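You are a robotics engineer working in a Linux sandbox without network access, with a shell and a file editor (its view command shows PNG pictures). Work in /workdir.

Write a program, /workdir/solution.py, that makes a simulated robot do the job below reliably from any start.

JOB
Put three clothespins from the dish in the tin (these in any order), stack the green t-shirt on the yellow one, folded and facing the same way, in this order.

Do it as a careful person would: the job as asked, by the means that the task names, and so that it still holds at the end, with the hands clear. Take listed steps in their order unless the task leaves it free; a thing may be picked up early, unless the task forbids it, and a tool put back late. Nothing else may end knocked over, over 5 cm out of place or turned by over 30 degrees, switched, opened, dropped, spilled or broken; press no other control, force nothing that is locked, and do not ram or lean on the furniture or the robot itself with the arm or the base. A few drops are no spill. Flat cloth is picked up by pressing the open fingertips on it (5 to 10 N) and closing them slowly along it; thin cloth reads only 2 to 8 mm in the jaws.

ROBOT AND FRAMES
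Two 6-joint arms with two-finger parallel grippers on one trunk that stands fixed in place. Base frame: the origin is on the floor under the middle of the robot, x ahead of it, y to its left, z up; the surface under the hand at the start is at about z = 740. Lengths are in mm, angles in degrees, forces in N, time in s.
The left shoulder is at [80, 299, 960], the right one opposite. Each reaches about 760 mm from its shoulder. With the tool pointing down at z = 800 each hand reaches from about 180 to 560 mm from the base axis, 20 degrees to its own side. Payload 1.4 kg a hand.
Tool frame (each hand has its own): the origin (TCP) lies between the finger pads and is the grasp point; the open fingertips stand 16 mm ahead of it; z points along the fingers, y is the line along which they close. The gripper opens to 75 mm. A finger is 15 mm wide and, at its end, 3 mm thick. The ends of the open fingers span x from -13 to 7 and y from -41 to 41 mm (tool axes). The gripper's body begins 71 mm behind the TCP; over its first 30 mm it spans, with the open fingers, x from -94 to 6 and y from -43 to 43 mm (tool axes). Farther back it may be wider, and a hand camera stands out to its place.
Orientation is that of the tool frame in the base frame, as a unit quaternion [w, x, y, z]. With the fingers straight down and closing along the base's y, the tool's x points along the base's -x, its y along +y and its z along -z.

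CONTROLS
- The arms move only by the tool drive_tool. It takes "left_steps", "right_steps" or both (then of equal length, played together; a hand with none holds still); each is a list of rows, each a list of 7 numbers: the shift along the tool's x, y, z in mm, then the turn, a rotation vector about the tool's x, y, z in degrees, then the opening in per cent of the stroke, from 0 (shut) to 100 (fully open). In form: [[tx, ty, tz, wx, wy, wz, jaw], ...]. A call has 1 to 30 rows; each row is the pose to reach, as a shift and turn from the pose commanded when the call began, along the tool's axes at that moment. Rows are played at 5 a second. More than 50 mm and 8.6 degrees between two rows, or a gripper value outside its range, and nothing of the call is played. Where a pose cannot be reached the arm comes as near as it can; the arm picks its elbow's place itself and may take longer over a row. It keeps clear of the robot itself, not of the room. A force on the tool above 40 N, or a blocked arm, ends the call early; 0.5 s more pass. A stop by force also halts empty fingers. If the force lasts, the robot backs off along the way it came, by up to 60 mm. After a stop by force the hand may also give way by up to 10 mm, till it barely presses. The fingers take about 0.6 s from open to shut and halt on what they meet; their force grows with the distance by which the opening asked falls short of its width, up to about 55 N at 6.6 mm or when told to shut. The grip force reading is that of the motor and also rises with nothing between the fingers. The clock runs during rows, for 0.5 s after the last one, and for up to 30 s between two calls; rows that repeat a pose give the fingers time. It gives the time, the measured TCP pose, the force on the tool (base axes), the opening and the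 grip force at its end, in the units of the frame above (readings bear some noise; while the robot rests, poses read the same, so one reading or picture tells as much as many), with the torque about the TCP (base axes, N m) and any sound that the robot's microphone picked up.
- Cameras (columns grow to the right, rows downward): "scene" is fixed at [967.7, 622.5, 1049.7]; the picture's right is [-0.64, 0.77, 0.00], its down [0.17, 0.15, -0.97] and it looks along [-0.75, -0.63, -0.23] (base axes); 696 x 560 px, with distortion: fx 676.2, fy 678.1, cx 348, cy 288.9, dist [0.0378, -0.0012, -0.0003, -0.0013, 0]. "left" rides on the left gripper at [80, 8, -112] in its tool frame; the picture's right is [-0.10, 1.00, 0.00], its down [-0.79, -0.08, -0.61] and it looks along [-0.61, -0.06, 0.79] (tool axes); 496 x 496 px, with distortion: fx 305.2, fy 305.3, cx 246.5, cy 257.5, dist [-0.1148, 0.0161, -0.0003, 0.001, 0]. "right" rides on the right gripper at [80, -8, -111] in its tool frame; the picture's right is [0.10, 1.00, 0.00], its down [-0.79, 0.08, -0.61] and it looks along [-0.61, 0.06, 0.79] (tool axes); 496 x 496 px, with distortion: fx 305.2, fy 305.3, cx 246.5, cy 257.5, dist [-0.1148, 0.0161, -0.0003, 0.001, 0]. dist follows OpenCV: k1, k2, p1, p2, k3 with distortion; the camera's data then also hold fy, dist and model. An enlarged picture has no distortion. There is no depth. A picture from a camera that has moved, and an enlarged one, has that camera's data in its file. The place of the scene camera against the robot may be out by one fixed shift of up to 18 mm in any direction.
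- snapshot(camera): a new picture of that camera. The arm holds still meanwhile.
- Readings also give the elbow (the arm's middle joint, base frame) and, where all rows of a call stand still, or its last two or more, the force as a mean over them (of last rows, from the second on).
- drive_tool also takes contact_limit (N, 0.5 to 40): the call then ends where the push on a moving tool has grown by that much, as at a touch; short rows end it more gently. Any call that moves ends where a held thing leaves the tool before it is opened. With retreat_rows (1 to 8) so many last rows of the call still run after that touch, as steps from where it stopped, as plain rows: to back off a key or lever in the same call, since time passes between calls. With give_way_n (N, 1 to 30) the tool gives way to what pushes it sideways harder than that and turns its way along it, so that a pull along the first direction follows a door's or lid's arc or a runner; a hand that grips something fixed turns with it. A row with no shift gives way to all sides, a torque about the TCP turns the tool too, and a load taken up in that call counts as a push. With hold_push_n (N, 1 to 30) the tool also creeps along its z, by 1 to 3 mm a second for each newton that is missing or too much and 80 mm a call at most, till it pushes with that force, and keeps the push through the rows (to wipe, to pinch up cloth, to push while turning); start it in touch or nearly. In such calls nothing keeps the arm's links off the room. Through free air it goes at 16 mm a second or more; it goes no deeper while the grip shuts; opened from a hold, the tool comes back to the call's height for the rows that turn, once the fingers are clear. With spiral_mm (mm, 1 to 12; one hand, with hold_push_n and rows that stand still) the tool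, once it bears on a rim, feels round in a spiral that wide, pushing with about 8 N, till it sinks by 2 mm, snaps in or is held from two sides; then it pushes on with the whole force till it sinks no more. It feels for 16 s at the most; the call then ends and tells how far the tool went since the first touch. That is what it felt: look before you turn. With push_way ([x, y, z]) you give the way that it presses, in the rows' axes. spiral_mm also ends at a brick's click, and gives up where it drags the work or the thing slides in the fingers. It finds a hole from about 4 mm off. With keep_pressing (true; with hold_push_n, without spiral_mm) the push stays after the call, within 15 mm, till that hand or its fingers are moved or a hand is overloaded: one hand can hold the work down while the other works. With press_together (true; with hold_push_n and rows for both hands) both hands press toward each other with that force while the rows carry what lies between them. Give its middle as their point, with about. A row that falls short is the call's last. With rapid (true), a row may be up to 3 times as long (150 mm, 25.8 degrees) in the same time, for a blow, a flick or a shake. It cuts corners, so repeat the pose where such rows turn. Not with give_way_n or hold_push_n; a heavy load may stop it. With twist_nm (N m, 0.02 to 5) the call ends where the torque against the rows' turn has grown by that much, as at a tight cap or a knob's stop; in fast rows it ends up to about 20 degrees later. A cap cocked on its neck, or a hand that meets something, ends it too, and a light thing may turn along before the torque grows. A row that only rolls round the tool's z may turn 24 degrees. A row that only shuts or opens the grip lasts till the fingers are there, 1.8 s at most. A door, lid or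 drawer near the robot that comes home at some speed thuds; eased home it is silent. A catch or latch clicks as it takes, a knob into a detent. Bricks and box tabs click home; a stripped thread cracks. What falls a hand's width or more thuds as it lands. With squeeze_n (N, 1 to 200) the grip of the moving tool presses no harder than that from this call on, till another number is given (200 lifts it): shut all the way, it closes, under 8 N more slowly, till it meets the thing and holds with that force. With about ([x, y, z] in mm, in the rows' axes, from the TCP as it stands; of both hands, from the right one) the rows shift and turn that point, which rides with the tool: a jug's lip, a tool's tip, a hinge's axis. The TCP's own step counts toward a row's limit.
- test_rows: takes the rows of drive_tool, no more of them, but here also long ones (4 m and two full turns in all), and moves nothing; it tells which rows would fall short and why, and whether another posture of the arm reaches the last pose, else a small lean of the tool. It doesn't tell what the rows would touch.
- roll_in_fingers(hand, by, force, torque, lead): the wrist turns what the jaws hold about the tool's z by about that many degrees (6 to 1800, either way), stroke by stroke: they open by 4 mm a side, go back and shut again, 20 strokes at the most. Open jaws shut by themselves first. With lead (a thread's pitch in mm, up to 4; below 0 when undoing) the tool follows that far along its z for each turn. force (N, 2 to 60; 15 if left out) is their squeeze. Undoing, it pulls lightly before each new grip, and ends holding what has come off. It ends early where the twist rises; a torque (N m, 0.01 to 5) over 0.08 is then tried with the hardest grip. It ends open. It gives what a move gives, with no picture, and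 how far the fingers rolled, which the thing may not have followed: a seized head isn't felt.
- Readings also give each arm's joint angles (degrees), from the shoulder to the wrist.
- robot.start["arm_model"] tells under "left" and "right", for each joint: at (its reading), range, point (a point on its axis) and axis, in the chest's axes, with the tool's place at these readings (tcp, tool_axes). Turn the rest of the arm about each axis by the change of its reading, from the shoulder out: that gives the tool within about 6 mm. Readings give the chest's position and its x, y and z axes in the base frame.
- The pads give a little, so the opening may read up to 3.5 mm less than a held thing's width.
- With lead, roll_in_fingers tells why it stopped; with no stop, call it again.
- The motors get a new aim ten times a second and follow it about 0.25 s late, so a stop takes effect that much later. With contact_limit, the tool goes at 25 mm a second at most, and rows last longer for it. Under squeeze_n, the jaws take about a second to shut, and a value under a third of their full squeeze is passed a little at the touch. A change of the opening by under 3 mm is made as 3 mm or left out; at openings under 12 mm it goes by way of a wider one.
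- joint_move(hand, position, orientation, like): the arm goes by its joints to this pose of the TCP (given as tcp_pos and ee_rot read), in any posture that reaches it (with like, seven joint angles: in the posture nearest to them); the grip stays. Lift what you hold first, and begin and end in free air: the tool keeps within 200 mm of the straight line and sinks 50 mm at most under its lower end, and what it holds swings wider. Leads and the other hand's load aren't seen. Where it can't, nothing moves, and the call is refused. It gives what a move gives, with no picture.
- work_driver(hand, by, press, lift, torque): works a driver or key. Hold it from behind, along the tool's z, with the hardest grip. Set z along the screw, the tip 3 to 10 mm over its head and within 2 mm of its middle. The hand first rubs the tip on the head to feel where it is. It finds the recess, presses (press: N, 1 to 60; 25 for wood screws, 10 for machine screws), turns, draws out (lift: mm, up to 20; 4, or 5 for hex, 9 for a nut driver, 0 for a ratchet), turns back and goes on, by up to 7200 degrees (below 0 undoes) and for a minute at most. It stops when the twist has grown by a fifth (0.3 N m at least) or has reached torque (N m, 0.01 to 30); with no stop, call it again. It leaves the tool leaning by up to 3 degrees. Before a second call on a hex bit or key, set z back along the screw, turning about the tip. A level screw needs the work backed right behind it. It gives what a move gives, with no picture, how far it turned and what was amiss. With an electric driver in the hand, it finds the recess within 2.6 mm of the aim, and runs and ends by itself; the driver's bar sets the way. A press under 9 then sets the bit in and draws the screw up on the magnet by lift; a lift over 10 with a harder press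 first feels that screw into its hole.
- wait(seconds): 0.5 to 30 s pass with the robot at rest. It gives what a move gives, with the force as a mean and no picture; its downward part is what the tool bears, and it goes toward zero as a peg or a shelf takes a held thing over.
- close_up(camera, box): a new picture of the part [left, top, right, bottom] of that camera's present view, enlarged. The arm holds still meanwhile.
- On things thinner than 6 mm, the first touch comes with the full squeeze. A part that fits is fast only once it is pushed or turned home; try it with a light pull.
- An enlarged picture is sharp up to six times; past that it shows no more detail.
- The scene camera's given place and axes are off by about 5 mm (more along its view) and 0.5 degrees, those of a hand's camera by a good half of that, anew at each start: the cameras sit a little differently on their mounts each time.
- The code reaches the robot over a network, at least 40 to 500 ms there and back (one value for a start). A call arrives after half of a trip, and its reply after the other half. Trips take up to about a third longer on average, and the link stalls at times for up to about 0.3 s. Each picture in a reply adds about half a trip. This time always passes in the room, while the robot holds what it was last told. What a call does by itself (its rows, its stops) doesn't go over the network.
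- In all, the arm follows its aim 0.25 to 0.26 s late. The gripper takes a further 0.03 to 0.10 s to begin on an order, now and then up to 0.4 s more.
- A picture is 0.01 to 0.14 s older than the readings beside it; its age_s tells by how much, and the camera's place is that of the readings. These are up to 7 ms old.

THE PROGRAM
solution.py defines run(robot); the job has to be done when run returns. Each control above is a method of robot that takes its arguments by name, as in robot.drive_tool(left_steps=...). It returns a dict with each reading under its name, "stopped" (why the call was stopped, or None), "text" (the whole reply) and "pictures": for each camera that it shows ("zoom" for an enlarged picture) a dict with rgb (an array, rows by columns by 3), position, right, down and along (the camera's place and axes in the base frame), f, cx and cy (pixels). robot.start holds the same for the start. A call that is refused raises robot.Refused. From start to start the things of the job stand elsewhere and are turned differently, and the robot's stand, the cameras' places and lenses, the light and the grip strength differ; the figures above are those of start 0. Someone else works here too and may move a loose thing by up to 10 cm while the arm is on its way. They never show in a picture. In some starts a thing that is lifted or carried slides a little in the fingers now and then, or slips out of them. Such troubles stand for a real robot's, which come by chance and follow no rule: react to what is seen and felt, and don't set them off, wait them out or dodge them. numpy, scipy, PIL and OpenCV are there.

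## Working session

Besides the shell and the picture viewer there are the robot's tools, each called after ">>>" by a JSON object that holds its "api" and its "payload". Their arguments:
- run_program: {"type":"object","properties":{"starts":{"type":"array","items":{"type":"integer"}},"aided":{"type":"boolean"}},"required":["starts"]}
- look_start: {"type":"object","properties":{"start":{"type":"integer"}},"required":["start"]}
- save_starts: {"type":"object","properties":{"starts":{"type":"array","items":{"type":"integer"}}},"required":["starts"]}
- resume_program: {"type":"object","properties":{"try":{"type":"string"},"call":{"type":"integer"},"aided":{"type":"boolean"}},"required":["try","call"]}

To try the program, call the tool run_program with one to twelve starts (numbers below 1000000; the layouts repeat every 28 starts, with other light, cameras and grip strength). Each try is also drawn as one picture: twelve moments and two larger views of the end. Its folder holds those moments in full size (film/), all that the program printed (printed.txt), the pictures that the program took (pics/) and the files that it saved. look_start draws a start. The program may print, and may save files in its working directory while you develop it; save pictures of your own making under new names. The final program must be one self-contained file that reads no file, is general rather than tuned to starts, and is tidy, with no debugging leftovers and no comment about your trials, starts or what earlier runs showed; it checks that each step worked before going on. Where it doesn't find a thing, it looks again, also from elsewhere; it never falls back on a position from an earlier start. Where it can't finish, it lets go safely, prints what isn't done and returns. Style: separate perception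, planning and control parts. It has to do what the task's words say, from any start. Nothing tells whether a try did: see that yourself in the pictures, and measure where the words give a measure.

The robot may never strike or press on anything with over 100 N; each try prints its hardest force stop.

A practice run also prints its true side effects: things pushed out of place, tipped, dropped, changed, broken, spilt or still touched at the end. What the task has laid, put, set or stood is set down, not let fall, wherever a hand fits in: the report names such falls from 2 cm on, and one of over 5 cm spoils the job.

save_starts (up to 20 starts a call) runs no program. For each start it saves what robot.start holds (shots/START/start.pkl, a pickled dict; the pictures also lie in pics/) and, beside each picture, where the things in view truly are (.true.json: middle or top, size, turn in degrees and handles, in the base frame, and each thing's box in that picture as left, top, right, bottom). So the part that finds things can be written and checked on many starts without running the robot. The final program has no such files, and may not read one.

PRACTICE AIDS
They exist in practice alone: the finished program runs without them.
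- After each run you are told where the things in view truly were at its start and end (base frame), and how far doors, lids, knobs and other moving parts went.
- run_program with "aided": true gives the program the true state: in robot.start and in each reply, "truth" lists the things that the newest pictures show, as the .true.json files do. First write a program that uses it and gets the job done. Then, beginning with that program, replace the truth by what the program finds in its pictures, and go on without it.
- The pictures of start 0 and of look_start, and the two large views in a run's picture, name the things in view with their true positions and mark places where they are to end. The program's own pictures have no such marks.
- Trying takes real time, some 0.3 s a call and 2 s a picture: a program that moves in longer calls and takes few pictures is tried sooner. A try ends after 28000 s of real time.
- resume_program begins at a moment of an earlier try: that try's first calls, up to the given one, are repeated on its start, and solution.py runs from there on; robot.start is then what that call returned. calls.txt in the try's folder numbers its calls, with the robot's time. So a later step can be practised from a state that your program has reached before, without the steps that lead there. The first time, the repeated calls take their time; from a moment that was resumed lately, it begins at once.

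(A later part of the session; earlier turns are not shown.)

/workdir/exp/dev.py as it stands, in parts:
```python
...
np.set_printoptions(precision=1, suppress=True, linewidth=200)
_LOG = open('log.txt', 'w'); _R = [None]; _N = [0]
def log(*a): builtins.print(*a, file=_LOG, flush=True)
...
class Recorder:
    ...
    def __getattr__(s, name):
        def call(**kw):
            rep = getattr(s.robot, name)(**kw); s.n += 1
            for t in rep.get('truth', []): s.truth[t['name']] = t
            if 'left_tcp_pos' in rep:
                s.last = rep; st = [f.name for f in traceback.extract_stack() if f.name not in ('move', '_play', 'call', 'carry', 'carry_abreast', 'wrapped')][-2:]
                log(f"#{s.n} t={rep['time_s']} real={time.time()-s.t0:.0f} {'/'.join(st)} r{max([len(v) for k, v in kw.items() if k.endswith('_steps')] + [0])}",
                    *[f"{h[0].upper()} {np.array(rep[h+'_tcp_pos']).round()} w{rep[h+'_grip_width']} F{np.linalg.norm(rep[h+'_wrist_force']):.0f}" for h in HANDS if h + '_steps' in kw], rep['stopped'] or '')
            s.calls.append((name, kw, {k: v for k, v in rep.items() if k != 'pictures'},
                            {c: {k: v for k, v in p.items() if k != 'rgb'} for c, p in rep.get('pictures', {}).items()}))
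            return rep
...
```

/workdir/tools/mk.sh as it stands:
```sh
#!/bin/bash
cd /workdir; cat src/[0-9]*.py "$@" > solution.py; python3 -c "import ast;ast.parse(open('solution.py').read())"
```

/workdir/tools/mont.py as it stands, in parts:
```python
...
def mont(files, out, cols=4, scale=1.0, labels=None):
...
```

```bash
cd /workdir; cat src/30_ground.py src/35_things.py
```

```text
# ----------------------------------------------------------------------------
# Perception: the shirt as seen from above
# ----------------------------------------------------------------------------

CELL = 2.0
GRID_ORIGIN = np.array([120.0, -660.0])
GRID = np.moveaxis(np.mgrid[0:410, 0:660], 0, -1) * CELL + GRID_ORIGIN


def grid_points(cells):
    """Places on the table of cells given as (column, row)."""
    return np.asarray(cells)[..., ::-1] * CELL + GRID_ORIGIN


def grid_cells(points):
    return ((np.asarray(points) - GRID_ORIGIN) / CELL)[..., ::-1]


def grid_values(field, points):
    cells = np.round(grid_cells(points)).astype(int)
    return field[np.clip(cells[..., 1], 0, field.shape[0] - 1), np.clip(cells[..., 0], 0, field.shape[1] - 1)]


def from_above(view, image, z):
    """A picture or mask laid on the grid, as if all that it shows lay at one height."""
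    points = np.dstack([GRID, np.full(GRID.shape[:2], z)])
    pixels = view.pixels(points).astype(np.float32)
    pixels[(points - view.position) @ view.frame[:, 2] < 30] = -9
    return cv2.remap(image.astype(np.float32), pixels[..., 0], pixels[..., 1], cv2.INTER_LINEAR)


def shirt_masks(view):
    """The green shirt with its print, and the print alone, in a picture."""
    green = view.mask("green")
    cloth = sum(blobs(grown(shrunk(green, 1), 1), 60), np.zeros(green.shape, int)) > 0
    beside, emblem = grown(cloth, 3), np.zeros(green.shape, bool)
    for blob in blobs(view.mask("red"), 12):
        rim = grown(blob, 2) & ~blob & view.clear
        if beside[rim].mean() > 0.35:
            emblem |= blob
    return filled(shrunk(grown(cloth | emblem, 2), 2)), emblem


def find_shirt(views, z):
    """The silhouette of the part of a level plane that the views show covered by the shirt, or None."""
    covered, bare, emblem = (np.zeros(GRID.shape[:2]) for _ in range(3))
    for view in views:
        clear, cloth, red = np.moveaxis(from_above(view, np.dstack([view.clear, *shirt_masks(view)]), z), -1, 0)
        covered += (clear > 0.99) & (cloth > 0.5)
        bare += (clear > 0.99) & (cloth <= 0.5)
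        emblem += red > 0.5
    parts = blobs(grown(shrunk(covered > 4 * bare, 1), 1), 1500)
    if not parts:
        return None
    mask = filled(shrunk(grown(parts[0], 2), 2))
    return Silhouette(mask, mask & (emblem > 0.5 * covered), covered + bare == 0)


class Silhouette:
    """The shirt on the grid, with its red print and the cells that no view showed."""

    def __init__(self, mask, emblem, unseen):
        self.mask, self.emblem, self.unseen = mask, emblem, unseen
        self.area = mask.sum() * CELL ** 2
        self.middle = GRID[mask].mean(0)
        self.outline = grid_points(outline_of(mask))
        self.depth = cv2.distanceTransform(mask.astype(np.uint8), cv2.DIST_L2, 5) * CELL

    def tip(self, direction):
        """The outline's farthest point in a direction."""
        return self.outline[(self.outline @ direction).argmax()]

    def inside(self, tip, distance):
        """The place that lies deepest in the cloth at some distance from a tip."""
        ring = tip + distance * np.array([heading(a) for a in range(0, 360, 5)])
        return ring[grid_values(self.depth, ring).argmax()]

    def edge(self, start, way):
        """Where a line from a place on the shirt leaves it."""
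        line = start + way * np.arange(300)[:, None]
        on_cloth = line[grid_values(self.mask, line)]
        if not len(on_cloth):
            raise Failure("the t-shirt does not lie as it should")
        return on_cloth[-1]

    def nearest(self, point):
        return self.outline[np.linalg.norm(self.outline - point, axis=1).argmin()]

    def shows_print(self):
        return self.emblem.sum() * CELL ** 2 > 500

    def box(self, yaw):
        """The box round the shirt, with small peaks left out."""
        axes = np.array([heading(yaw), heading(yaw + 90)])
        least, most = np.percentile(self.outline @ axes.T, (2, 98), axis=0)
        return Box((least + most) / 2 @ axes, yaw, most - least, None)


SHIRT_LENGTH = 425.0
HALF_SHIRT = np.array([(16, 0), (0, 55), (38, 152), (65, 222), (165, 192), (165, 152), (SHIRT_LENGTH, 146)], float)


class Flat(namedtuple("Flat", "collar yaw")):
    """The place of a shirt that lies flat; yaw points from its collar to its hem."""

    def axes(self):
        return np.array([heading(self.yaw), heading(self.yaw + 90)])

    def place(self, along, across):
        return self.collar + np.array([along, across]) @ self.axes()

    def outline(self, pieces=1):
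        corners = np.concatenate([HALF_SHIRT, HALF_SHIRT[:0:-1] * [1, -1]])
        shares = np.arange(pieces)[:, None] / pieces
        points = corners[:, None] + shares * (np.roll(corners, -1, axis=0) - corners)[:, None]
        return self.collar + points.reshape(-1, 2) @ self.axes()

    def mask(self):
        corners = np.round(grid_cells(self.outline())).astype(np.int32)
        return cv2.fillPoly(np.zeros(GRID.shape[:2], np.uint8), [corners], 1) > 0


def fit_flat(shirt, near_edge):
    """The flat shirt, collar toward the robot, that fits a silhouette best, and the area that does not fit."""
    outside = cv2.distanceTransform(np.uint8(~shirt.mask), cv2.DIST_L2, 5) * CELL
    signed = cv2.GaussianBlur(outside - shirt.depth, (0, 0), 1.5).astype(float)

    def misfit(x):
        points = Flat(x[:2], x[2]).outline(8)
        cells = grid_cells(points).T[::-1]
        return soft(map_coordinates(signed, cells, order=1, mode="nearest"), 6.0) * on_table

    fits = []
    for yaw in (-18.0, 2.0, 22.0):
        start = Flat(shirt.middle - heading(yaw) * 205, yaw)
        on_table = np.where(start.outline(8)[:, 0] > near_edge + 10, 1.0, 0.2)
        fits.append(least_squares(misfit, [*start.collar, yaw], x_scale=[3, 3, 1], max_nfev=40))
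    x = min(fits, key=lambda fit: fit.cost).x
    flat = Flat(x[:2], x[2])
    wrong = (shrunk(flat.mask(), 6) & ~shirt.mask) | (shirt.mask & ~grown(flat.mask(), 6))
    return flat, float((wrong & (GRID[..., 0] > near_edge + 10)).sum() * CELL ** 2)


# ----------------------------------------------------------------------------
# Perception: the shirt as it hangs
# ----------------------------------------------------------------------------

def sample(view, image, points):
    """The values that a picture or mask has where the view shows some points; 0 outside of it."""
    pixels = np.round(view.pixels(points)).astype(int)
    inside = np.all((pixels >= 0) & (pixels < image.shape[::-1]), axis=-1)
    inside &= (points - view.position) @ view.frame[:, 2] > 30
    pixels = pixels * inside[..., None]
    return image[pixels[..., 1], pixels[..., 0]] * inside


def lowest_height(view, holder):
    """How far down the shirt hangs from a hand, by one view from the side; None if it is not in view."""
    across = np.append(normal_of(unit(holder[:2] - view.position[:2])), 0.0)
    drop, side = np.mgrid[0:640:3, -150:150:3]
    points = holder + side[..., None] * across - drop[..., None] * UP
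    parts = blobs(sample(view, shirt_masks(view)[0], points), 60)
    return points[parts[0], 2].min() if parts else None


def lowest_corner(views, holder, height, depth=24.0):
    """The place some way above the lowest point of the hanging shirt, carved out by several views, or None."""
    offsets = np.moveaxis(np.mgrid[-140:140:4, -140:140:4, -64:100:4], 0, -1)
    points = at_height(holder, height) + offsets
    solid, seen = np.ones(points.shape[:3], bool), np.zeros(points.shape[:3], int)
    for view in views:
        clear = sample(view, view.clear, points)
        solid &= sample(view, grown(shirt_masks(view)[0], 3), points) | ~clear
        seen += clear
    cloud = points[solid & (seen == len(views))]
    if len(cloud) < 60:
        return None
    cloud = cloud[np.argsort(cloud[:, 2], kind="stable")]
    tip = cloud[5:25][np.linalg.norm(cloud[5:25, None] - cloud[:40], axis=-1).sum(1).argmin()]
    near = cloud[(np.linalg.norm(cloud[:, :2] - tip[:2], axis=1) < 28) & (cloud[:, 2] < tip[2] + depth)]
    return at_height(near.mean(0), tip[2] + depth - 6)


# ----------------------------------------------------------------------------
# Perception: tin, dish, pins, pile and basket
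# ----------------------------------------------------------------------------

TIN = Box(None, None, (127.0, 107.0), TABLE_Z + 45)
DISH = Box(None, None, (168.0, 108.0), TABLE_Z + 8)
PIN = Box(None, None, (78.0, 18.0), TABLE_Z + 20)
PILE = Box(None, None, (203.0, 178.0), TABLE_Z + 42)    # from the fold to the shoulders
BASKET = Box(None, None, (324.0, 254.0), TABLE_Z + 100)
WORKTOP = ((220, -620), (680, 620))
BEHIND = ((560, -640), (920, 640))


def edge_field(view, z, image, where):
    """Strength and doubled direction of an image's edges, as complex numbers on the grid."""
    layers = cv2.GaussianBlur(from_above(view, np.dstack([where, image]), z), (0, 0), 0.6)
    slope = np.gradient(layers[..., 1:], axis=0) + 1j * np.gradient(layers[..., 1:], axis=1)
    strength = np.sqrt((np.abs(slope) ** 2).sum(-1)) + 1e-6
    return (slope ** 2).sum(-1) / strength / (strength + 0.08) * shrunk(layers[..., 0] > 0.99, 1)


def fit_outline(field, shape, region):
    """The box whose sides run along the most edges, and the mean strength of these."""
    length, width = shape.size
    along, across = (np.linspace(-0.4 * size, 0.4 * size, int(size / 2)) for size in shape.size)
    sides = np.array([(s * length / 2, t, 1) for s in (-1, 1) for t in across]
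                     + [(t, s * width / 2, -1) for s in (-1, 1) for t in along])
    reach = int(np.hypot(length, width) / 2 / CELL) + 1
    allowed = np.all((GRID >= region[0]) & (GRID <= region[1]), axis=-1)
    window = tuple(slice(max(cells.min() - reach, 0), cells.max() + reach) for cells in np.nonzero(allowed))
    field = cv2.GaussianBlur(np.dstack([field.real, field.imag])[window].astype(np.float32), (0, 0), 1.0)

    def best_place(yaw):
        kernel = np.zeros((2 * reach + 1,) * 2, np.float32)
        cells = np.round(sides[:, :2] @ [heading(yaw), heading(yaw + 90)] / CELL).astype(int) + reach
        np.add.at(kernel, tuple(cells.T), sides[:, 2] / len(sides))
        facing = cv2.transform(field, heading(2 * yaw)[None])
        scores = cv2.filter2D(facing, -1, kernel, borderType=cv2.BORDER_CONSTANT) * allowed[window]
        return float(scores.max()), yaw, int(scores.argmax())

    _, yaw, _ = max(best_place(yaw) for yaw in range(0, 180, 4))
    fit, yaw, cell = max(best_place(yaw + more) for more in np.arange(-3, 3.1, 0.75))
    return shape._replace(middle=GRID[window].reshape(-1, 2)[cell], yaw=wrap(yaw, 180)), fit


def find_container(views, shape, region, least_fit):
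    """An open, plain-coloured container, by the edges that the views show at the height of its rim."""
    field = 0
    for view in views:
        coloured = sum(view.mask(colour) for colour in ("green", "red", "yellow", "blue"))
        plain = view.clear & ~grown(shrunk(coloured, 1), 3)
        field = field + edge_field(view, shape.top - 1, np.log(view.rgb + 8.0), plain)
    box, fit = fit_outline(field, shape, region)
    return box if fit > least_fit else None


def find_slab(views, colour, shape, region, least_fit):
    """A flat, oblong thing, by the outline of its colour."""
    z = TABLE_Z + 0.78 * (shape.top - TABLE_Z)
    field = sum(edge_field(view, z, cv2.blur(np.float32(view.mask(colour)), (3, 3)), view.clear) for view in views)
    box, fit = fit_outline(field, shape, region)
    return box if fit > least_fit else None


def around(point, distance):
    return np.asarray(point)[:2] - distance, np.asarray(point)[:2] + distance


def find_pins(view):
    """The clothespins that a view shows whole and apart from one another."""
    pins, hidden, cloth = [], grown(~view.clear, 2), grown(view.mask("green"), 3)
    for blob in blobs(shrunk(grown(view.mask("red"), 1), 1), 40):
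        flat = view.hit(view.rays(outline_of(blob)), PIN.top - 7).astype(np.float32)
        middle, size, _ = cv2.minAreaRect(flat)
        if (66 < max(size) < 100 and 12 < min(size) < 46 and 200 < middle[0] < 760
                and not (blob & hidden).any() and cloth[grown(blob, 2) & ~blob].mean() < 0.4):
            moments = cv2.moments(flat)
            yaw = angle_of([moments["mu20"] - moments["mu02"], 2 * moments["mu11"]]) / 2
            pins.append(PIN._replace(middle=np.array(middle), yaw=yaw))
    return pins


def pins_inside(view, tin):
    """How many pins' worth of red a view from above shows in the tin."""
    red = from_above(view, view.mask("red"), PIN.top - 4)
    return float(red[tin.distance(GRID) == 0].sum()) * CELL ** 2 / np.prod(PIN.size)


class Scene:
    """Where the things stand on the table."""

    def __init__(self, views):
        self.calibration = Calibration(views)
        self.tin = find_container(views, TIN, WORKTOP, 1.0)
        self.basket = find_container(views, BASKET, BEHIND, 0.3)
        self.dish = find_slab(views, "blue", DISH, WORKTOP, 0.4)
        self.pile = find_slab(views, "yellow", PILE, WORKTOP, 0.3)

    def missing(self):
        return [name for name in ("tin", "dish", "pile") if getattr(self, name) is None]

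    def obstacles(self):
        """What a hand keeps off; the pile with room for its collars and for the shirt below."""
        pile = self.pile._replace(middle=self.pile.place(10, 0), size=np.add(self.pile.size, (26, 16)))
        return [box for box in (self.tin, self.dish, pile, self.basket) if box is not None]

    def lane(self):
        """The right and the left bound of the free table between pile and tin."""
        return self.pile.corners()[:, 1].max() + 10, self.tin.corners()[:, 1].min() - 5

    def lane_middle(self):
        return float(np.mean(self.lane()))
```

```bash
cd /workdir; cat src/40_plan.py src/50_control.py
```

```text
# ----------------------------------------------------------------------------
# Planning: poses of the hands, and the place to spread the shirt
# ----------------------------------------------------------------------------

# Place, lean and camera direction of the left and the right hand for surveying the table.
FIRST_VIEWPOINTS = ((((300, 170, 1060), 12, 0), ((300, -170, 1060), 12, 0)),
                    (((360, 330, 980), 0, -25), ((340, -330, 1000), 0, 0)),
                    (((400, 200, 930), 0, 35), ((380, -200, 950), 5, -45)),
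                    (((380, 400, 1000), 10, -10), ((520, -330, 1070), 25, 0)),
                    (((300, 280, 1000), 20, 5), ((300, -60, 1040), 15, 30)))
MORE_VIEWPOINTS = ((((330, 460, 1020), 10, 0), ((330, -460, 1020), 10, 0)),
                   (((430, 140, 1040), 25, 20), ((430, -140, 1040), 25, -20)))


def looking(hand, point, lean=0.0, yaw=None):
    return Step(np.array(point, float), tool_axes(bearing(hand, point), lean, yaw), STROKE)


def holding(hand, point, lean, roll=0.0):
    """A shut hand that leans away from its arm's base."""
    return Step(np.array(point, float), tool_axes(bearing(hand, point), lean) @ turn("z", roll), 0.0)


def facing(hand, spot, z, distance, lean, swing=0.0):
    """A hand whose camera looks from the side at what hangs over a spot."""
    toward = bearing(hand, spot) - SIDE[hand] * swing
    axes = tool_axes(toward, lean)
    return Step(at_height(spot - heading(toward) * distance, z) - axes @ CAMERA, axes, STROKE)


def tips_at(spot, z, axes, opening=0.0):
    return Step(at_height(spot, z) - TIP_AHEAD * axes[:, 2], axes, opening)


def resting_on(spot, z, axes, opening):
    """The fingertips over a spot, with their lowest corner at a height."""
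    return tips_at(spot, z - 7 * min(axes[2, 0], 0) + abs(axes[2, 1]) * opening / 2, axes, opening)


def shifted(step, shift, opening=None):
    return Step(step.point + shift, step.axes, step.opening if opening is None else opening)


def hand_points(step):
    """Points all over the outside of a gripper and its camera."""
    shares = np.linspace(0, 1, 9)[:, None, None]
    points = [(finger[:4] + shares * (finger[4:] - finger[:4])).reshape(-1, 3) for finger in gripper_parts(step.opening)[1:]]
    points.append([(x, y * half_width, z) for x in (-94, -44, 6) for y in (-1, 0, 1)
                   for z, half_width in ((-71, 43), (-101, 44), (-115, 54))])
    points.append(CAMERA + np.array([[x, y, z] for x in (-20, 20) for y in (-28, 28) for z in (-20, 20)]))
    return np.concatenate(points) @ step.axes.T + step.point


def is_free(hand, step, boxes, margin=7.0):
    """Whether the arm can go down to a step without touching any of the boxes."""
    if not all(reachable(hand, step.point + rise * UP, step.axes, 2) for rise in (0, 30)):
        return False
    points = hand_points(step)
    return not any(np.any((box.distance(points) < margin) & (points[:, 2] < box.top + margin)) for box in boxes)


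Pinch = namedtuple("Pinch", "step spot cost")


def plan_pinch(hand, start, inward, opening, yaw, play, boxes, deepest=48, least_lean=-12):
    """The handiest pose with both fingertips level, as near to a start as it can be; None if there is none."""
    choices = sorted((abs(off) + abs(lean), yaw + off, lean)
                     for off in range(-play, play + 1, 5) for lean in range(least_lean, 52, 3))
    for depth in range(0, deepest + 1, 4):
        spot = start + inward * depth
        for cost, toward, lean in choices:
            step = resting_on(spot, TABLE_Z, tool_axes(toward, lean), opening)
            if is_free(hand, step, boxes):
                return Pinch(step, spot, cost + 4 * depth)
    return None


def plan_tip_pinch(hand, shirt, tip, boxes, deepest=48):
    spot = shirt.inside(tip, 16)
    return plan_pinch(hand, spot, unit(spot - tip), 40.0, bearing(hand, spot), 45, boxes, deepest)


def plan_pick_up(shirt, boxes, skip=0):
    """A hand and a pinch at one of the tips that stand out the most."""
    tips = []
    for tip in sorted((shirt.tip(way) for way in COMPASS), key=lambda tip: -np.linalg.norm(tip - shirt.middle)):
        if all(np.linalg.norm(tip - other) > 40 for other in tips):
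            tips.append(tip)
    plans = []
    for tip in tips:
        for hand in HANDS:
            pinch = plan_tip_pinch(hand, shirt, tip, boxes, 8)
            if pinch is not None:
                askew = abs(wrap(angle_of(tip - shirt.middle) - bearing(hand, tip)))
                plans.append((pinch.cost + max(askew - 90, 0) / 2 - np.linalg.norm(tip - shirt.middle), hand, pinch))
    if not plans:
        raise Failure("no hand reaches the t-shirt")
    return sorted(plans, key=lambda plan: plan[0])[skip % len(plans)][1:]


def plan_cross_pick_up(shirt, flat, boxes):
    """A hand and a pinch at the sleeve on the other hand's side, which turns the shirt over when it is next laid."""
    along, across = flat.axes()
    plans = []
    for hand in HANDS:
        pinch = plan_tip_pinch(hand, shirt, shirt.tip(-SIDE[hand] * across - 0.3 * along), boxes)
        if pinch is not None:
            plans.append((pinch.cost + np.linalg.norm(pinch.spot - arm_base(hand)) / 10, hand, pinch))
    if not plans:
        raise Failure("no hand reaches a sleeve")
    return min(plans, key=lambda plan: plan[0])[1:]


def plan_pin_grip(pin, boxes):
    """A hand and its most upright pose across a pin."""
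    for lean in range(0, 40, 2):
        for hand in HANDS:
            toward = bearing(hand, pin.middle)
            for yaw in sorted((pin.yaw, pin.yaw + 180), key=lambda yaw: abs(wrap(yaw - toward))):
                step = resting_on(pin.middle, TABLE_Z + 5.5, tool_axes(toward, lean, yaw), 40.0)
                if is_free(hand, step, boxes, 3.0):
                    return hand, step
    raise Failure("no hand reaches a clothespin")


def plan_pin_place(hand, tin, number):
    """The pose that sets a pin across the tin, beside the others."""
    spot = tin.place((-27, 27, 0)[number % 3], 0)
    toward = bearing(hand, spot)
    yaw = toward + wrap(tin.yaw + 90 - toward, 180)
    return tips_at(spot, TABLE_Z + 7 + 3 * (number >= 2), tool_axes(toward, 0, yaw))


def plan_bed(scene):
    """Where the spread shirt has the most room, with its collar at the table's near edge."""
    def cost(flat):
        outline = flat.outline(4)
        hem = {hand: flat.place(SHIRT_LENGTH, SIDE[hand] * 146) for hand in HANDS}
        lacking = [3 * (16 - scene.tin.distance(outline).min()), (16 - scene.dish.distance(outline).min()) / 2,
                   0.3 * (scene.lane()[0] + 20 - outline[:, 1].min())]
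        lacking += [np.linalg.norm(hem[hand] - arm_base(hand)) - 655 for hand in HANDS]
        if scene.basket is not None:
            lacking.append(0.6 * (80 - scene.basket.distance(outline).min()))
        return np.square(np.maximum(lacking, 0)).sum() + flat.yaw ** 2 / 2 + (flat.collar[1] - scene.lane_middle()) ** 2 / 400

    right, left = scene.lane()
    return min((Flat(np.array([max(scene.calibration.near_edge(y) - 38, 195), y]), yaw)
                for y in np.arange(right + 130, left - 200, 4) for yaw in range(-8, 9)), key=cost)


# ----------------------------------------------------------------------------
# Control
# ----------------------------------------------------------------------------

class Arms:
    """Moves the hands along routes of steps and keeps the newest readings."""

    ROW_SHIFT, ROW_TURN, MOST_ROWS, ROWS_A_SECOND = 49.0, 8.4, 30, 5

    def __init__(self, robot):
        self.robot, self.readings = robot, robot.start
        self.aim = {hand: Step(*self.pose(hand), self.opening(hand)) for hand in HANDS}

    def pose(self, hand):
        w, x, y, z = self.readings[hand + "_ee_rot"]
        return np.array(self.readings[hand + "_tcp_pos"], float), Rotation.from_quat([x, y, z, w]).as_matrix()

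    def point(self, hand):
        return self.pose(hand)[0]

    def opening(self, hand):
        return float(self.readings[hand + "_grip_width"])

    def view(self, hand):
        picture = self.robot.snapshot(camera=hand)["pictures"][hand]
        return View(hand, picture, *self.pose(hand), self.readings[hand + "_joint angles"], self.opening(hand))

    def step(self, hand, shift=(0, 0, 0), opening=None):
        """The hand's present aim, shifted or with another opening."""
        aim = self.aim[hand]
        return Step(aim.point + shift, aim.axes, aim.opening if opening is None else opening)

    def move(self, routes, speed=240.0, rest=0, **options):
        """Follows a route of steps with each hand, in time with one another."""
        rows = [{hand: self.aim[hand] for hand in routes}]
        for leg in zip(*routes.values()):
            goals = {hand: self._settled(hand, step) for hand, step in zip(routes, leg)}
            for row in self._between(rows[-1], goals, min(speed / self.ROWS_A_SECOND, self.ROW_SHIFT)):
                row = {hand: self._settled(hand, step) for hand, step in row.items()}
                rows += self._between(rows[-1], row, self.ROW_SHIFT)
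        rows = rows[1:] + rows[-1:] * rest
        for first in range(0, len(rows), self.MOST_ROWS):
            self._play(rows[first:first + self.MOST_ROWS], options)

    @staticmethod
    def _settled(hand, step):
        return step._replace(axes=within_reach(hand, step.point, step.axes))

    def _between(self, starts, goals, stride):
        turns = {hand: tilt_and_roll(hand, starts[hand], goals[hand]) for hand in goals}
        count = int(np.ceil(max(max(np.linalg.norm(goals[hand].point - starts[hand].point) / stride,
                                    np.linalg.norm(turns[hand]) / self.ROW_TURN, 1.0) for hand in goals) - 1e-6))
        return [{hand: Step(start.point + share * (goals[hand].point - start.point),
                            start.axes @ twist(share * turns[hand] * [1, 1, 0]) @ turn("z", share * turns[hand][2]),
                            start.opening + share * (goals[hand].opening - start.opening))
                 for hand, start in starts.items()} for share in np.arange(1, count + 1) / count]

    def _play(self, rows, options):
        steps = {}
        for hand in rows[0]:
            aim = self.aim[hand]
            steps[hand + "_steps"] = [
                [*((row[hand].point - aim.point) @ aim.axes).tolist(), *twist_between(aim.axes, row[hand].axes).tolist(),
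                 float(np.clip(100 * row[hand].opening / STROKE, 0, 100))] for row in rows]
        self.readings = self.robot.drive_tool(**steps, **options)
        trouble = self.readings["stopped"] or next((key for key in self.readings if "out of reach" in key), None)
        for hand, goal in rows[-1].items():
            if trouble:
                shut = self.aim[hand].opening == 0 and self.opening(hand) < 26
                goal = Step(*self.pose(hand), 0.0 if shut else self.opening(hand))
            self.aim[hand] = goal
        if trouble:
            raise Failure(f"a move was stopped: {trouble}")
```

```bash
cd /workdir; cat src/55_skills.py; cat tools/ed.py tools/mont.py tools/show.py
```

```text
class Worker:
    """The skills that the job is made of: looking, pinching, carrying and laying cloth."""

    PRESS = 5.5             # how far under the table's top a pinch is aimed
    LEAST_CLOTH = 0.8       # the thinnest grip that holds cloth

    def __init__(self, robot):
        self.arms = Arms(robot)
        self.scene = None

    # Looking

    def survey(self):
        """Looks over the table with both hands, from more places if something is not found."""
        views = [self.arms.view(hand) for hand in HANDS]
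        for viewpoints in (FIRST_VIEWPOINTS, MORE_VIEWPOINTS):
            for pair in viewpoints:
                self.arms.move({hand: [looking(hand, *pose)] for hand, pose in zip(HANDS, pair)}, rest=1)
                views += [self.arms.view(hand) for hand in HANDS]
            self.scene = Scene(views)
            if not self.scene.missing():
                return
        raise Failure("not found: " + ", ".join(self.scene.missing()))

    def view(self, hand):
        return self.scene.calibration.apply(self.arms.view(hand))

    def view_from(self, hand, point, lean=0.0, yaw=None):
        self.arms.move({hand: [looking(hand, point, lean, yaw)]}, rest=1)
        return self.scene.calibration.refine(self.arms.view(hand))

    def look_at_shirt(self, z=TABLE_Z + 5):
        """The shirt's silhouette, from over the lane and, where part of it is out of view, from further aside."""
        views = []
        for apart in (135, 300):
            for x, height, lean in ((290, 1060, 8), (480, 1050, 22)):
                self.arms.move({hand: [looking(hand, (x, self.scene.lane_middle() + SIDE[hand] * apart, height), lean, 0)]
                                for hand in HANDS}, rest=1)
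                views += [self.scene.calibration.refine(self.arms.view(hand)) for hand in HANDS]
            shirt = find_shirt(views, z)
            if shirt is not None and not (grown(shirt.mask, 3) & shirt.unseen).any():
                break
        if shirt is None:
            raise Failure("the green t-shirt is not to be seen")
        return shirt

    # Moving

    def level(self, hand, step):
        """The step to command so that the tool is truly turned as the step says."""
        joints = joint_angles(hand, step.point, step.axes)
        if joints is None:
            return step
        error = step.axes @ turn("z", SIDE[hand] * joints[-1]) @ self.scene.calibration.error[hand][:3]
        return step._replace(axes=twist(error).T @ step.axes)

    def aside(self, hand):
        return looking(hand, (300, self.scene.lane_middle() + SIDE[hand] * 400, 1000))

    def make_room(self, working):
        for hand in HANDS:
            if hand not in working and np.linalg.norm(self.arms.aim[hand].point - self.aside(hand).point) > 5:
                self.arms.move({hand: [self.aside(hand)]})

    def holders(self):
        return [hand for hand in HANDS if self.arms.aim[hand].opening == 0 and self.arms.opening(hand) > self.LEAST_CLOTH]

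    def carry(self, routes, **options):
        """Moves, and makes sure that nothing has slipped out of a hand."""
        before = self.holders()
        self.arms.move(routes, **options)
        if set(before) - set(self.holders()):
            raise Failure("the t-shirt slipped out of a hand")

    def shut(self, routes):
        """Plays closing rows; cloth that gives way in the jaws may stop them, and then they are finished."""
        try:
            self.arms.move(routes)
        except Failure:
            self.arms.move({hand: [self.arms.step(hand, UP * dz, 0.0) for dz in (-3, 0, -3, 0)] for hand in routes})

    # Cloth on the table

    def pinch(self, pinches):
        """Presses the open fingertips on the cloth and closes them along it."""
        if any(pinch is None for pinch in pinches.values()):
            raise Failure("a hand does not reach its place on the t-shirt")
        arms, goals = self.arms, {hand: self.level(hand, pinch.step) for hand, pinch in pinches.items()}
        self.make_room(goals)
        arms.move({hand: [shifted(goal, UP * 150), shifted(goal, UP * 45)] for hand, goal in goals.items()})
        arms.move({hand: [shifted(goal, -UP * self.PRESS)] for hand, goal in goals.items()}, speed=90)
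        routes = {}
        for hand, goal in goals.items():
            ease = UP * np.clip(arms.point(hand)[2] - arms.aim[hand].point[2] - self.PRESS, -4, 20)
            rub = goal.axes[:, 0] * [1.3, 1.3, 0]
            routes[hand] = [arms.step(hand, ease + rub * (-1) ** k, goal.opening * max(1 - k / 3, 0)) for k in range(1, 6)]
            routes[hand].append(arms.step(hand, ease + UP * 12, 0.0))
        self.shut(routes)
        if set(goals) - set(self.holders()):
            raise Failure("a pinch caught no cloth")

    def let_go(self, sweeps, opening=30.0):
        """Opens each hand a little, sweeps it off the cloth and draws it up and back."""
        arms, routes = self.arms, {}
        for hand, sweep in sweeps.items():
            sweep, back = at_height(sweep, 0), arms.aim[hand].axes[:, 2] * [-1, -1, 0]
            routes[hand] = [arms.step(hand, shift, opening) for shift in (
                unit(sweep) * 3, unit(sweep) * 6, sweep * 0.6 + UP, sweep + UP * 2,
                sweep * 1.1 + UP * 32, sweep / 2 + UP * 170 + back * 90)]
        arms.move(routes)

    def fold_over(self, shifts, rise, end, sweep, opening, last_axes=None):
        """Carries the pinched cloth over in an arc and lets go."""
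        routes = {}
        for hand, shift in shifts.items():
            start = self.arms.aim[hand]
            tips = start.point + TIP_AHEAD * start.axes[:, 2]
            turning = np.zeros(3) if last_axes is None else twist_between(start.axes, last_axes[hand])
            routes[hand] = []
            for phase in np.linspace(0, np.pi, 8)[1:]:
                share = (1 - np.cos(phase)) / 4 + phase / np.pi / 2
                height = rise * np.linalg.norm(shift) / 2 * np.sin(phase) + end * share
                routes[hand].append(tips_at(tips[:2] + shift * share, tips[2] + height, start.axes @ twist(turning * share)))
        self.carry(routes, speed=170)
        self.let_go({hand: unit(shift) * sweep for hand, shift in shifts.items()}, opening)

    def push(self, box, shift):
        """Slides the pile sideways with the open fingers of the right hand."""
        hand, way = "right", box.axes()[1] * np.sign(shift @ box.axes()[1])
        start = box.middle - way * (box.size[1] / 2 + 7)
        stops = (start - way * 35, start + shift)
        poses = (tool_axes(angle_of(-way), lean) for lean in range(-8, 40, 2))
        axes = next((axes for axes in poses if all(is_free(hand, tips_at(stop, TABLE_Z + 8, axes), []) for stop in stops)), None)
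        if axes is None:
            raise Failure("the pile is out of reach")

        def at(spot, height):
            return self.level(hand, tips_at(spot, TABLE_Z + height, axes, STROKE))

        self.make_room([hand])
        self.arms.move({hand: [at(stops[0], 190), at(stops[0], 60)]})
        self.arms.move({hand: [at(stops[0], 8), at(start - way * 5, 8), at(stops[1], 8)]}, speed=70, rest=1)
        self.arms.move({hand: [at(stops[1] - way * 25, 10), at(stops[1] - way * 30, 190)]})

    # Cloth in the air

    def abreast(self, middle, z, gap, lean, roll=0.0, yaw=0.0):
        """Steps for both shut hands, side by side; roll turns them toward each other."""
        return {hand: holding(hand, at_height(middle + heading(yaw + 90) * SIDE[hand] * gap / 2, z), lean, SIDE[hand] * roll)
                for hand in HANDS}

    def carry_abreast(self, stations, **options):
        steps = [self.abreast(*station) for station in stations]
        self.carry({hand: [step[hand] for step in steps] for hand in HANDS}, **options)

    def stretch(self, middle, z, gap, lean, roll=0.0):
        """Draws the hands apart till the cloth holds them back; gives the gap at which it is just taut."""
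        while gap < 560:
            self.carry_abreast([(middle, z, gap, lean, roll)])
            reached = self.arms.point("left")[1] - self.arms.point("right")[1]
            if gap - reached > 7:
                return reached - (gap - reached) / 4
            gap += 24
        raise Failure("the t-shirt does not come taut")

    def hanging_spot(self, hand):
        return np.array([450.0, np.clip(self.scene.lane_middle(), -50, 50) + 70 * SIDE[hand]])

    def hang_up(self, hand, pinch, shirt):
        """Lifts the shirt by one pinch, with the hand rolled so that the cloth hangs free of it."""
        self.pinch({hand: pinch})
        roll = np.clip(-angle_of(at_height(shirt.middle - pinch.spot, 0) @ pinch.step.axes), -108, 108)
        spot, length = self.hanging_spot(hand), 300 if shirt.area < 60000 else 440
        self.carry({hand: [self.arms.step(hand, at_height((shirt.middle - pinch.spot) * 0.4, 150)),
                           holding(hand, at_height((shirt.middle + spot) / 2, 850 + length * 0.7), 45, roll / 2),
                           holding(hand, at_height(spot, 980 + length), 80, roll)]})

    def find_lowest(self, holder):
        """Brings the hanging shirt's end before the free hand's camera; gives its height."""
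        hand, spot = OTHER[holder], self.hanging_spot(holder)
        self.carry({hand: [facing(hand, spot, 1000, 330, 65)]}, rest=2)
        for _ in range(3):
            low = lowest_height(self.view(hand), self.arms.point(holder))
            if low is not None and low < 1090:
                height = np.clip(low, 915, 1030)
                if height != low:
                    self.carry({holder: [self.arms.step(holder, UP * (height - low))]}, speed=160, rest=2)
                return height
            self.carry({holder: [self.arms.step(holder, -UP * 100)]}, speed=160, rest=3)
        raise Failure("no t-shirt is seen to hang from the hand")

    def take_lowest(self, holder):
        """Takes the hanging shirt's lowest corner with the free hand; gives the distance between the hands."""
        hand, spot, height = OTHER[holder], self.hanging_spot(holder), self.find_lowest(holder)
        for _ in range(3):
            views = []
            for swing in (-35, 28, 0):
                self.carry({hand: [facing(hand, spot, height, 280, 75, swing)]}, rest=1)
                views.append(self.view(hand))
            corner = lowest_corner(views, self.arms.point(holder), height)
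            if corner is None:
                continue
            grip = self.level(hand, Step(corner, tool_axes(bearing(hand, corner), 98), STROKE))
            ahead = grip.axes[:, 2]
            self.carry({hand: [shifted(grip, ahead * -90), shifted(grip, ahead * 4)]}, speed=130, rest=1)
            self.shut({hand: [shifted(grip, ahead * (6, 4)[k % 2], opening) for k, opening in enumerate((50, 25, 0, 0, 0))]})
            if hand in self.holders():
                return np.linalg.norm(self.arms.point(holder) - corner)
            self.carry({hand: [shifted(grip, ahead * distance) for distance in (-4, -10, -100)]})
        raise Failure("the t-shirt's lowest corner was not caught")

    def hand_over(self, holder, length):
        """Lets the shirt hang from the other hand alone."""
        hand = OTHER[holder]
        top = at_height(self.hanging_spot(hand), min(1070 + length, 1420))
        drop = np.sqrt(max((0.88 * length) ** 2 - 180 ** 2, 0))
        self.carry({hand: [holding(hand, top, 85, SIDE[hand] * 108)],
                    holder: [holding(holder, top + [-20, SIDE[holder] * 180, -drop], 80, SIDE[holder] * 30)]})
        back = -self.arms.aim[holder].axes[:, 2]
        self.arms.move({holder: [self.arms.step(holder, back * 5, 40), self.arms.step(holder, back * 15, STROKE),
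                                 self.arms.step(holder, back * 80, STROKE)]})

    def lay_toward(self, gap, depth, near, bed, roll=0.0):
        """Sets the hanging shirt's end on its bed and draws the hands toward the robot; gives where they let go."""
        right, left = np.add(self.scene.lane(), (35, -40))
        far, narrow = min(near + depth + 50, 700), min(gap, left - right)
        stations = []
        for x, height, width, lean, share in (
                (far, depth + 70, gap, 80, 1), (far, depth - 15, gap, 75, 1), (far - 70, depth - 45, gap, 65, 1),
                (near + 110, 145, (gap + narrow) / 2, 30, 0.8), (near + 30, 80, narrow, 10, 0.6), (near, 32, narrow, 0, 0.5)):
            y = bed.place(x - bed.collar[0], 0)[1]
            if height < 150:
                y = np.clip(y, right + narrow / 2, left - narrow / 2)
            stations.append((np.array([x, y]), TABLE_Z + height, width, lean, roll * share))
        self.carry_abreast(stations, speed=200)
        ends = {hand: self.arms.point(hand)[:2] for hand in HANDS}
        self.let_go({hand: (-10, 0) for hand in HANDS}, 36.0)
        return ends

    def lay_away(self, gap, bed):
        """Sets the collar of a shirt that hangs by its hem on its bed and draws the hands away from the robot."""
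        self.carry_abreast([(bed.place(along, 0), TABLE_Z + height, gap, lean, 0, bed.yaw) for along, height, lean in (
            (20, 440, 45), (30, 380, 40), (210, 200, 35), (345, 60, 35), (400, 20, 35))], speed=200)
        self.let_go({hand: heading(bed.yaw) * 12 for hand in HANDS})

    def put_down(self):
        """Sets down whatever the hands hold, in the lane, and lifts them."""
        arms, holders = self.arms, self.holders()
        for hand in set(HANDS) - set(holders):
            arms.move({hand: [arms.step(hand, UP * 3, 40), arms.step(hand, UP * max(960 - arms.aim[hand].point[2], 6), 40)]})
        if not holders:
            return
        self.make_room(holders)
        if any(arms.aim[hand].point[2] > TABLE_Z + 50 for hand in holders):
            middle = np.array([470.0, self.scene.lane_middle()])
            high = max(1000.0, *(arms.aim[hand].point[2] for hand in holders))
            stations = [self.abreast(middle, z, 200 * (len(holders) - 1), lean) for z, lean in ((high, 50), (TABLE_Z + 80, 10))]
            arms.move({hand: [station[hand] for station in stations] for hand in holders}, speed=180)
        self.let_go({hand: (-10, 0) for hand in holders}, 50.0)


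def sub(f,a,b):
    f='/workdir/src/'+f if not f.startswith(('/','exp','tools')) else f
    p=open(f).read(); assert p.count(a)==1,(f,p.count(a),a); open(f,'w').write(p.replace(a,b))
def between(f,a,b,new):
    f='/workdir/src/'+f if not f.startswith(('/','exp','tools')) else f
    p=open(f).read(); i=p.index(a); j=p.index(b,i+1) if b else len(p); open(f,'w').write(p[:i]+new+p[j:])
import sys, cv2, numpy as np
def mont(files, out, cols=4, scale=1.0, labels=None):
    ims=[cv2.imread(f) if isinstance(f,str) else f for f in files]
    h=max(i.shape[0] for i in ims); w=max(i.shape[1] for i in ims)
    h2,w2=int(h*scale),int(w*scale)
    rows=(len(ims)+cols-1)//cols
    M=np.zeros((rows*h2,cols*w2,3),np.uint8)
    for k,im in enumerate(ims):
        im=cv2.resize(im,(int(im.shape[1]*scale),int(im.shape[0]*scale)),interpolation=cv2.INTER_AREA)
        if im.ndim==2: im=cv2.cvtColor(im,cv2.COLOR_GRAY2BGR)
        lab=labels[k] if labels else (files[k][-28:] if isinstance(files[k],str) else str(k))
        cv2.putText(im,str(lab),(3,14),0,0.45,(0,0,0),3);cv2.putText(im,str(lab),(3,14),0,0.45,(0,255,255),1)
        M[(k//cols)*h2:(k//cols)*h2+im.shape[0],(k%cols)*w2:(k%cols)*w2+im.shape[1]]=im
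    cv2.imwrite(out,M)
if __name__=='__main__':
    mont(sys.argv[4:],sys.argv[1],int(sys.argv[2]),float(sys.argv[3]))
import sys,glob,cv2; sys.path.insert(0,'/workdir/tools'); from mont import mont
R=sys.argv[1] if len(sys.argv)>1 else sorted(glob.glob('runs/*'))[-1]
T=sorted(glob.glob(R+'/top*.jpg')); Z=sorted(glob.glob(R+'/z*.jpg'))
ims=[cv2.resize(cv2.imread(f)[50:330,130:410],(470,470)) for f in T]
for f in Z:
    im=cv2.imread(f); k=470/max(im.shape[:2]); ims.append(cv2.resize(im,None,fx=k,fy=k,interpolation=cv2.INTER_AREA))
mont(ims,'v/a.jpg',4,1.0,[f.split('/')[-1][:-4] for f in T+Z])
```

```bash
cd /workdir; python3 - <<'E'
import sys; sys.path.insert(0,'tools'); from ed import *
sub('exp/dev.py',"""            rep = getattr(s.robot, name)(**kw); s.n += 1
""","""            if s.last['time_s'] - s.start['time_s'] > CAP[0]: raise RuntimeError('time cap')
            try: rep = getattr(s.robot, name)(**kw)
            except s.Refused as e: log('REFUSED', name, e); raise
            s.n += 1
""")
sub('exp/dev.py',"_LOG = open(","CAP = [620]\n_LOG = open(")
E
cat > tools/show.py <<'E'
"""show.py RUN_DIR [out] [cols] [size]: all debug pictures of one try, in order"""
import sys,glob,cv2,re; sys.path.insert(0,'/workdir/tools'); from mont import mont
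R=sys.argv[1]; out=sys.argv[2] if len(sys.argv)>2 else 'v/a.jpg'; cols=int(sys.argv[3]) if len(sys.argv)>3 else 5; S=int(sys.argv[4]) if len(sys.argv)>4 else 320
F=sorted(glob.glob(R+'/top*.jpg')+glob.glob(R+'/z*.jpg')+glob.glob(R+'/air*.jpg'),key=lambda f:int(re.search(r'(\d+)',f.split('/')[-1]).group(1)))
ims=[]
for f in F:
    im=cv2.imread(f)
    if '/air' in f: im=im[:,660:]
    k=S/max(im.shape[:2]); ims.append(cv2.resize(im,None,fx=k,fy=k,interpolation=cv2.INTER_AREA))
mont(ims,out,cols,1.0,[f.split('/')[-1][:-4] for f in F])
E
tools/mk.sh exp/dev.py
```

```text
(no output)
```

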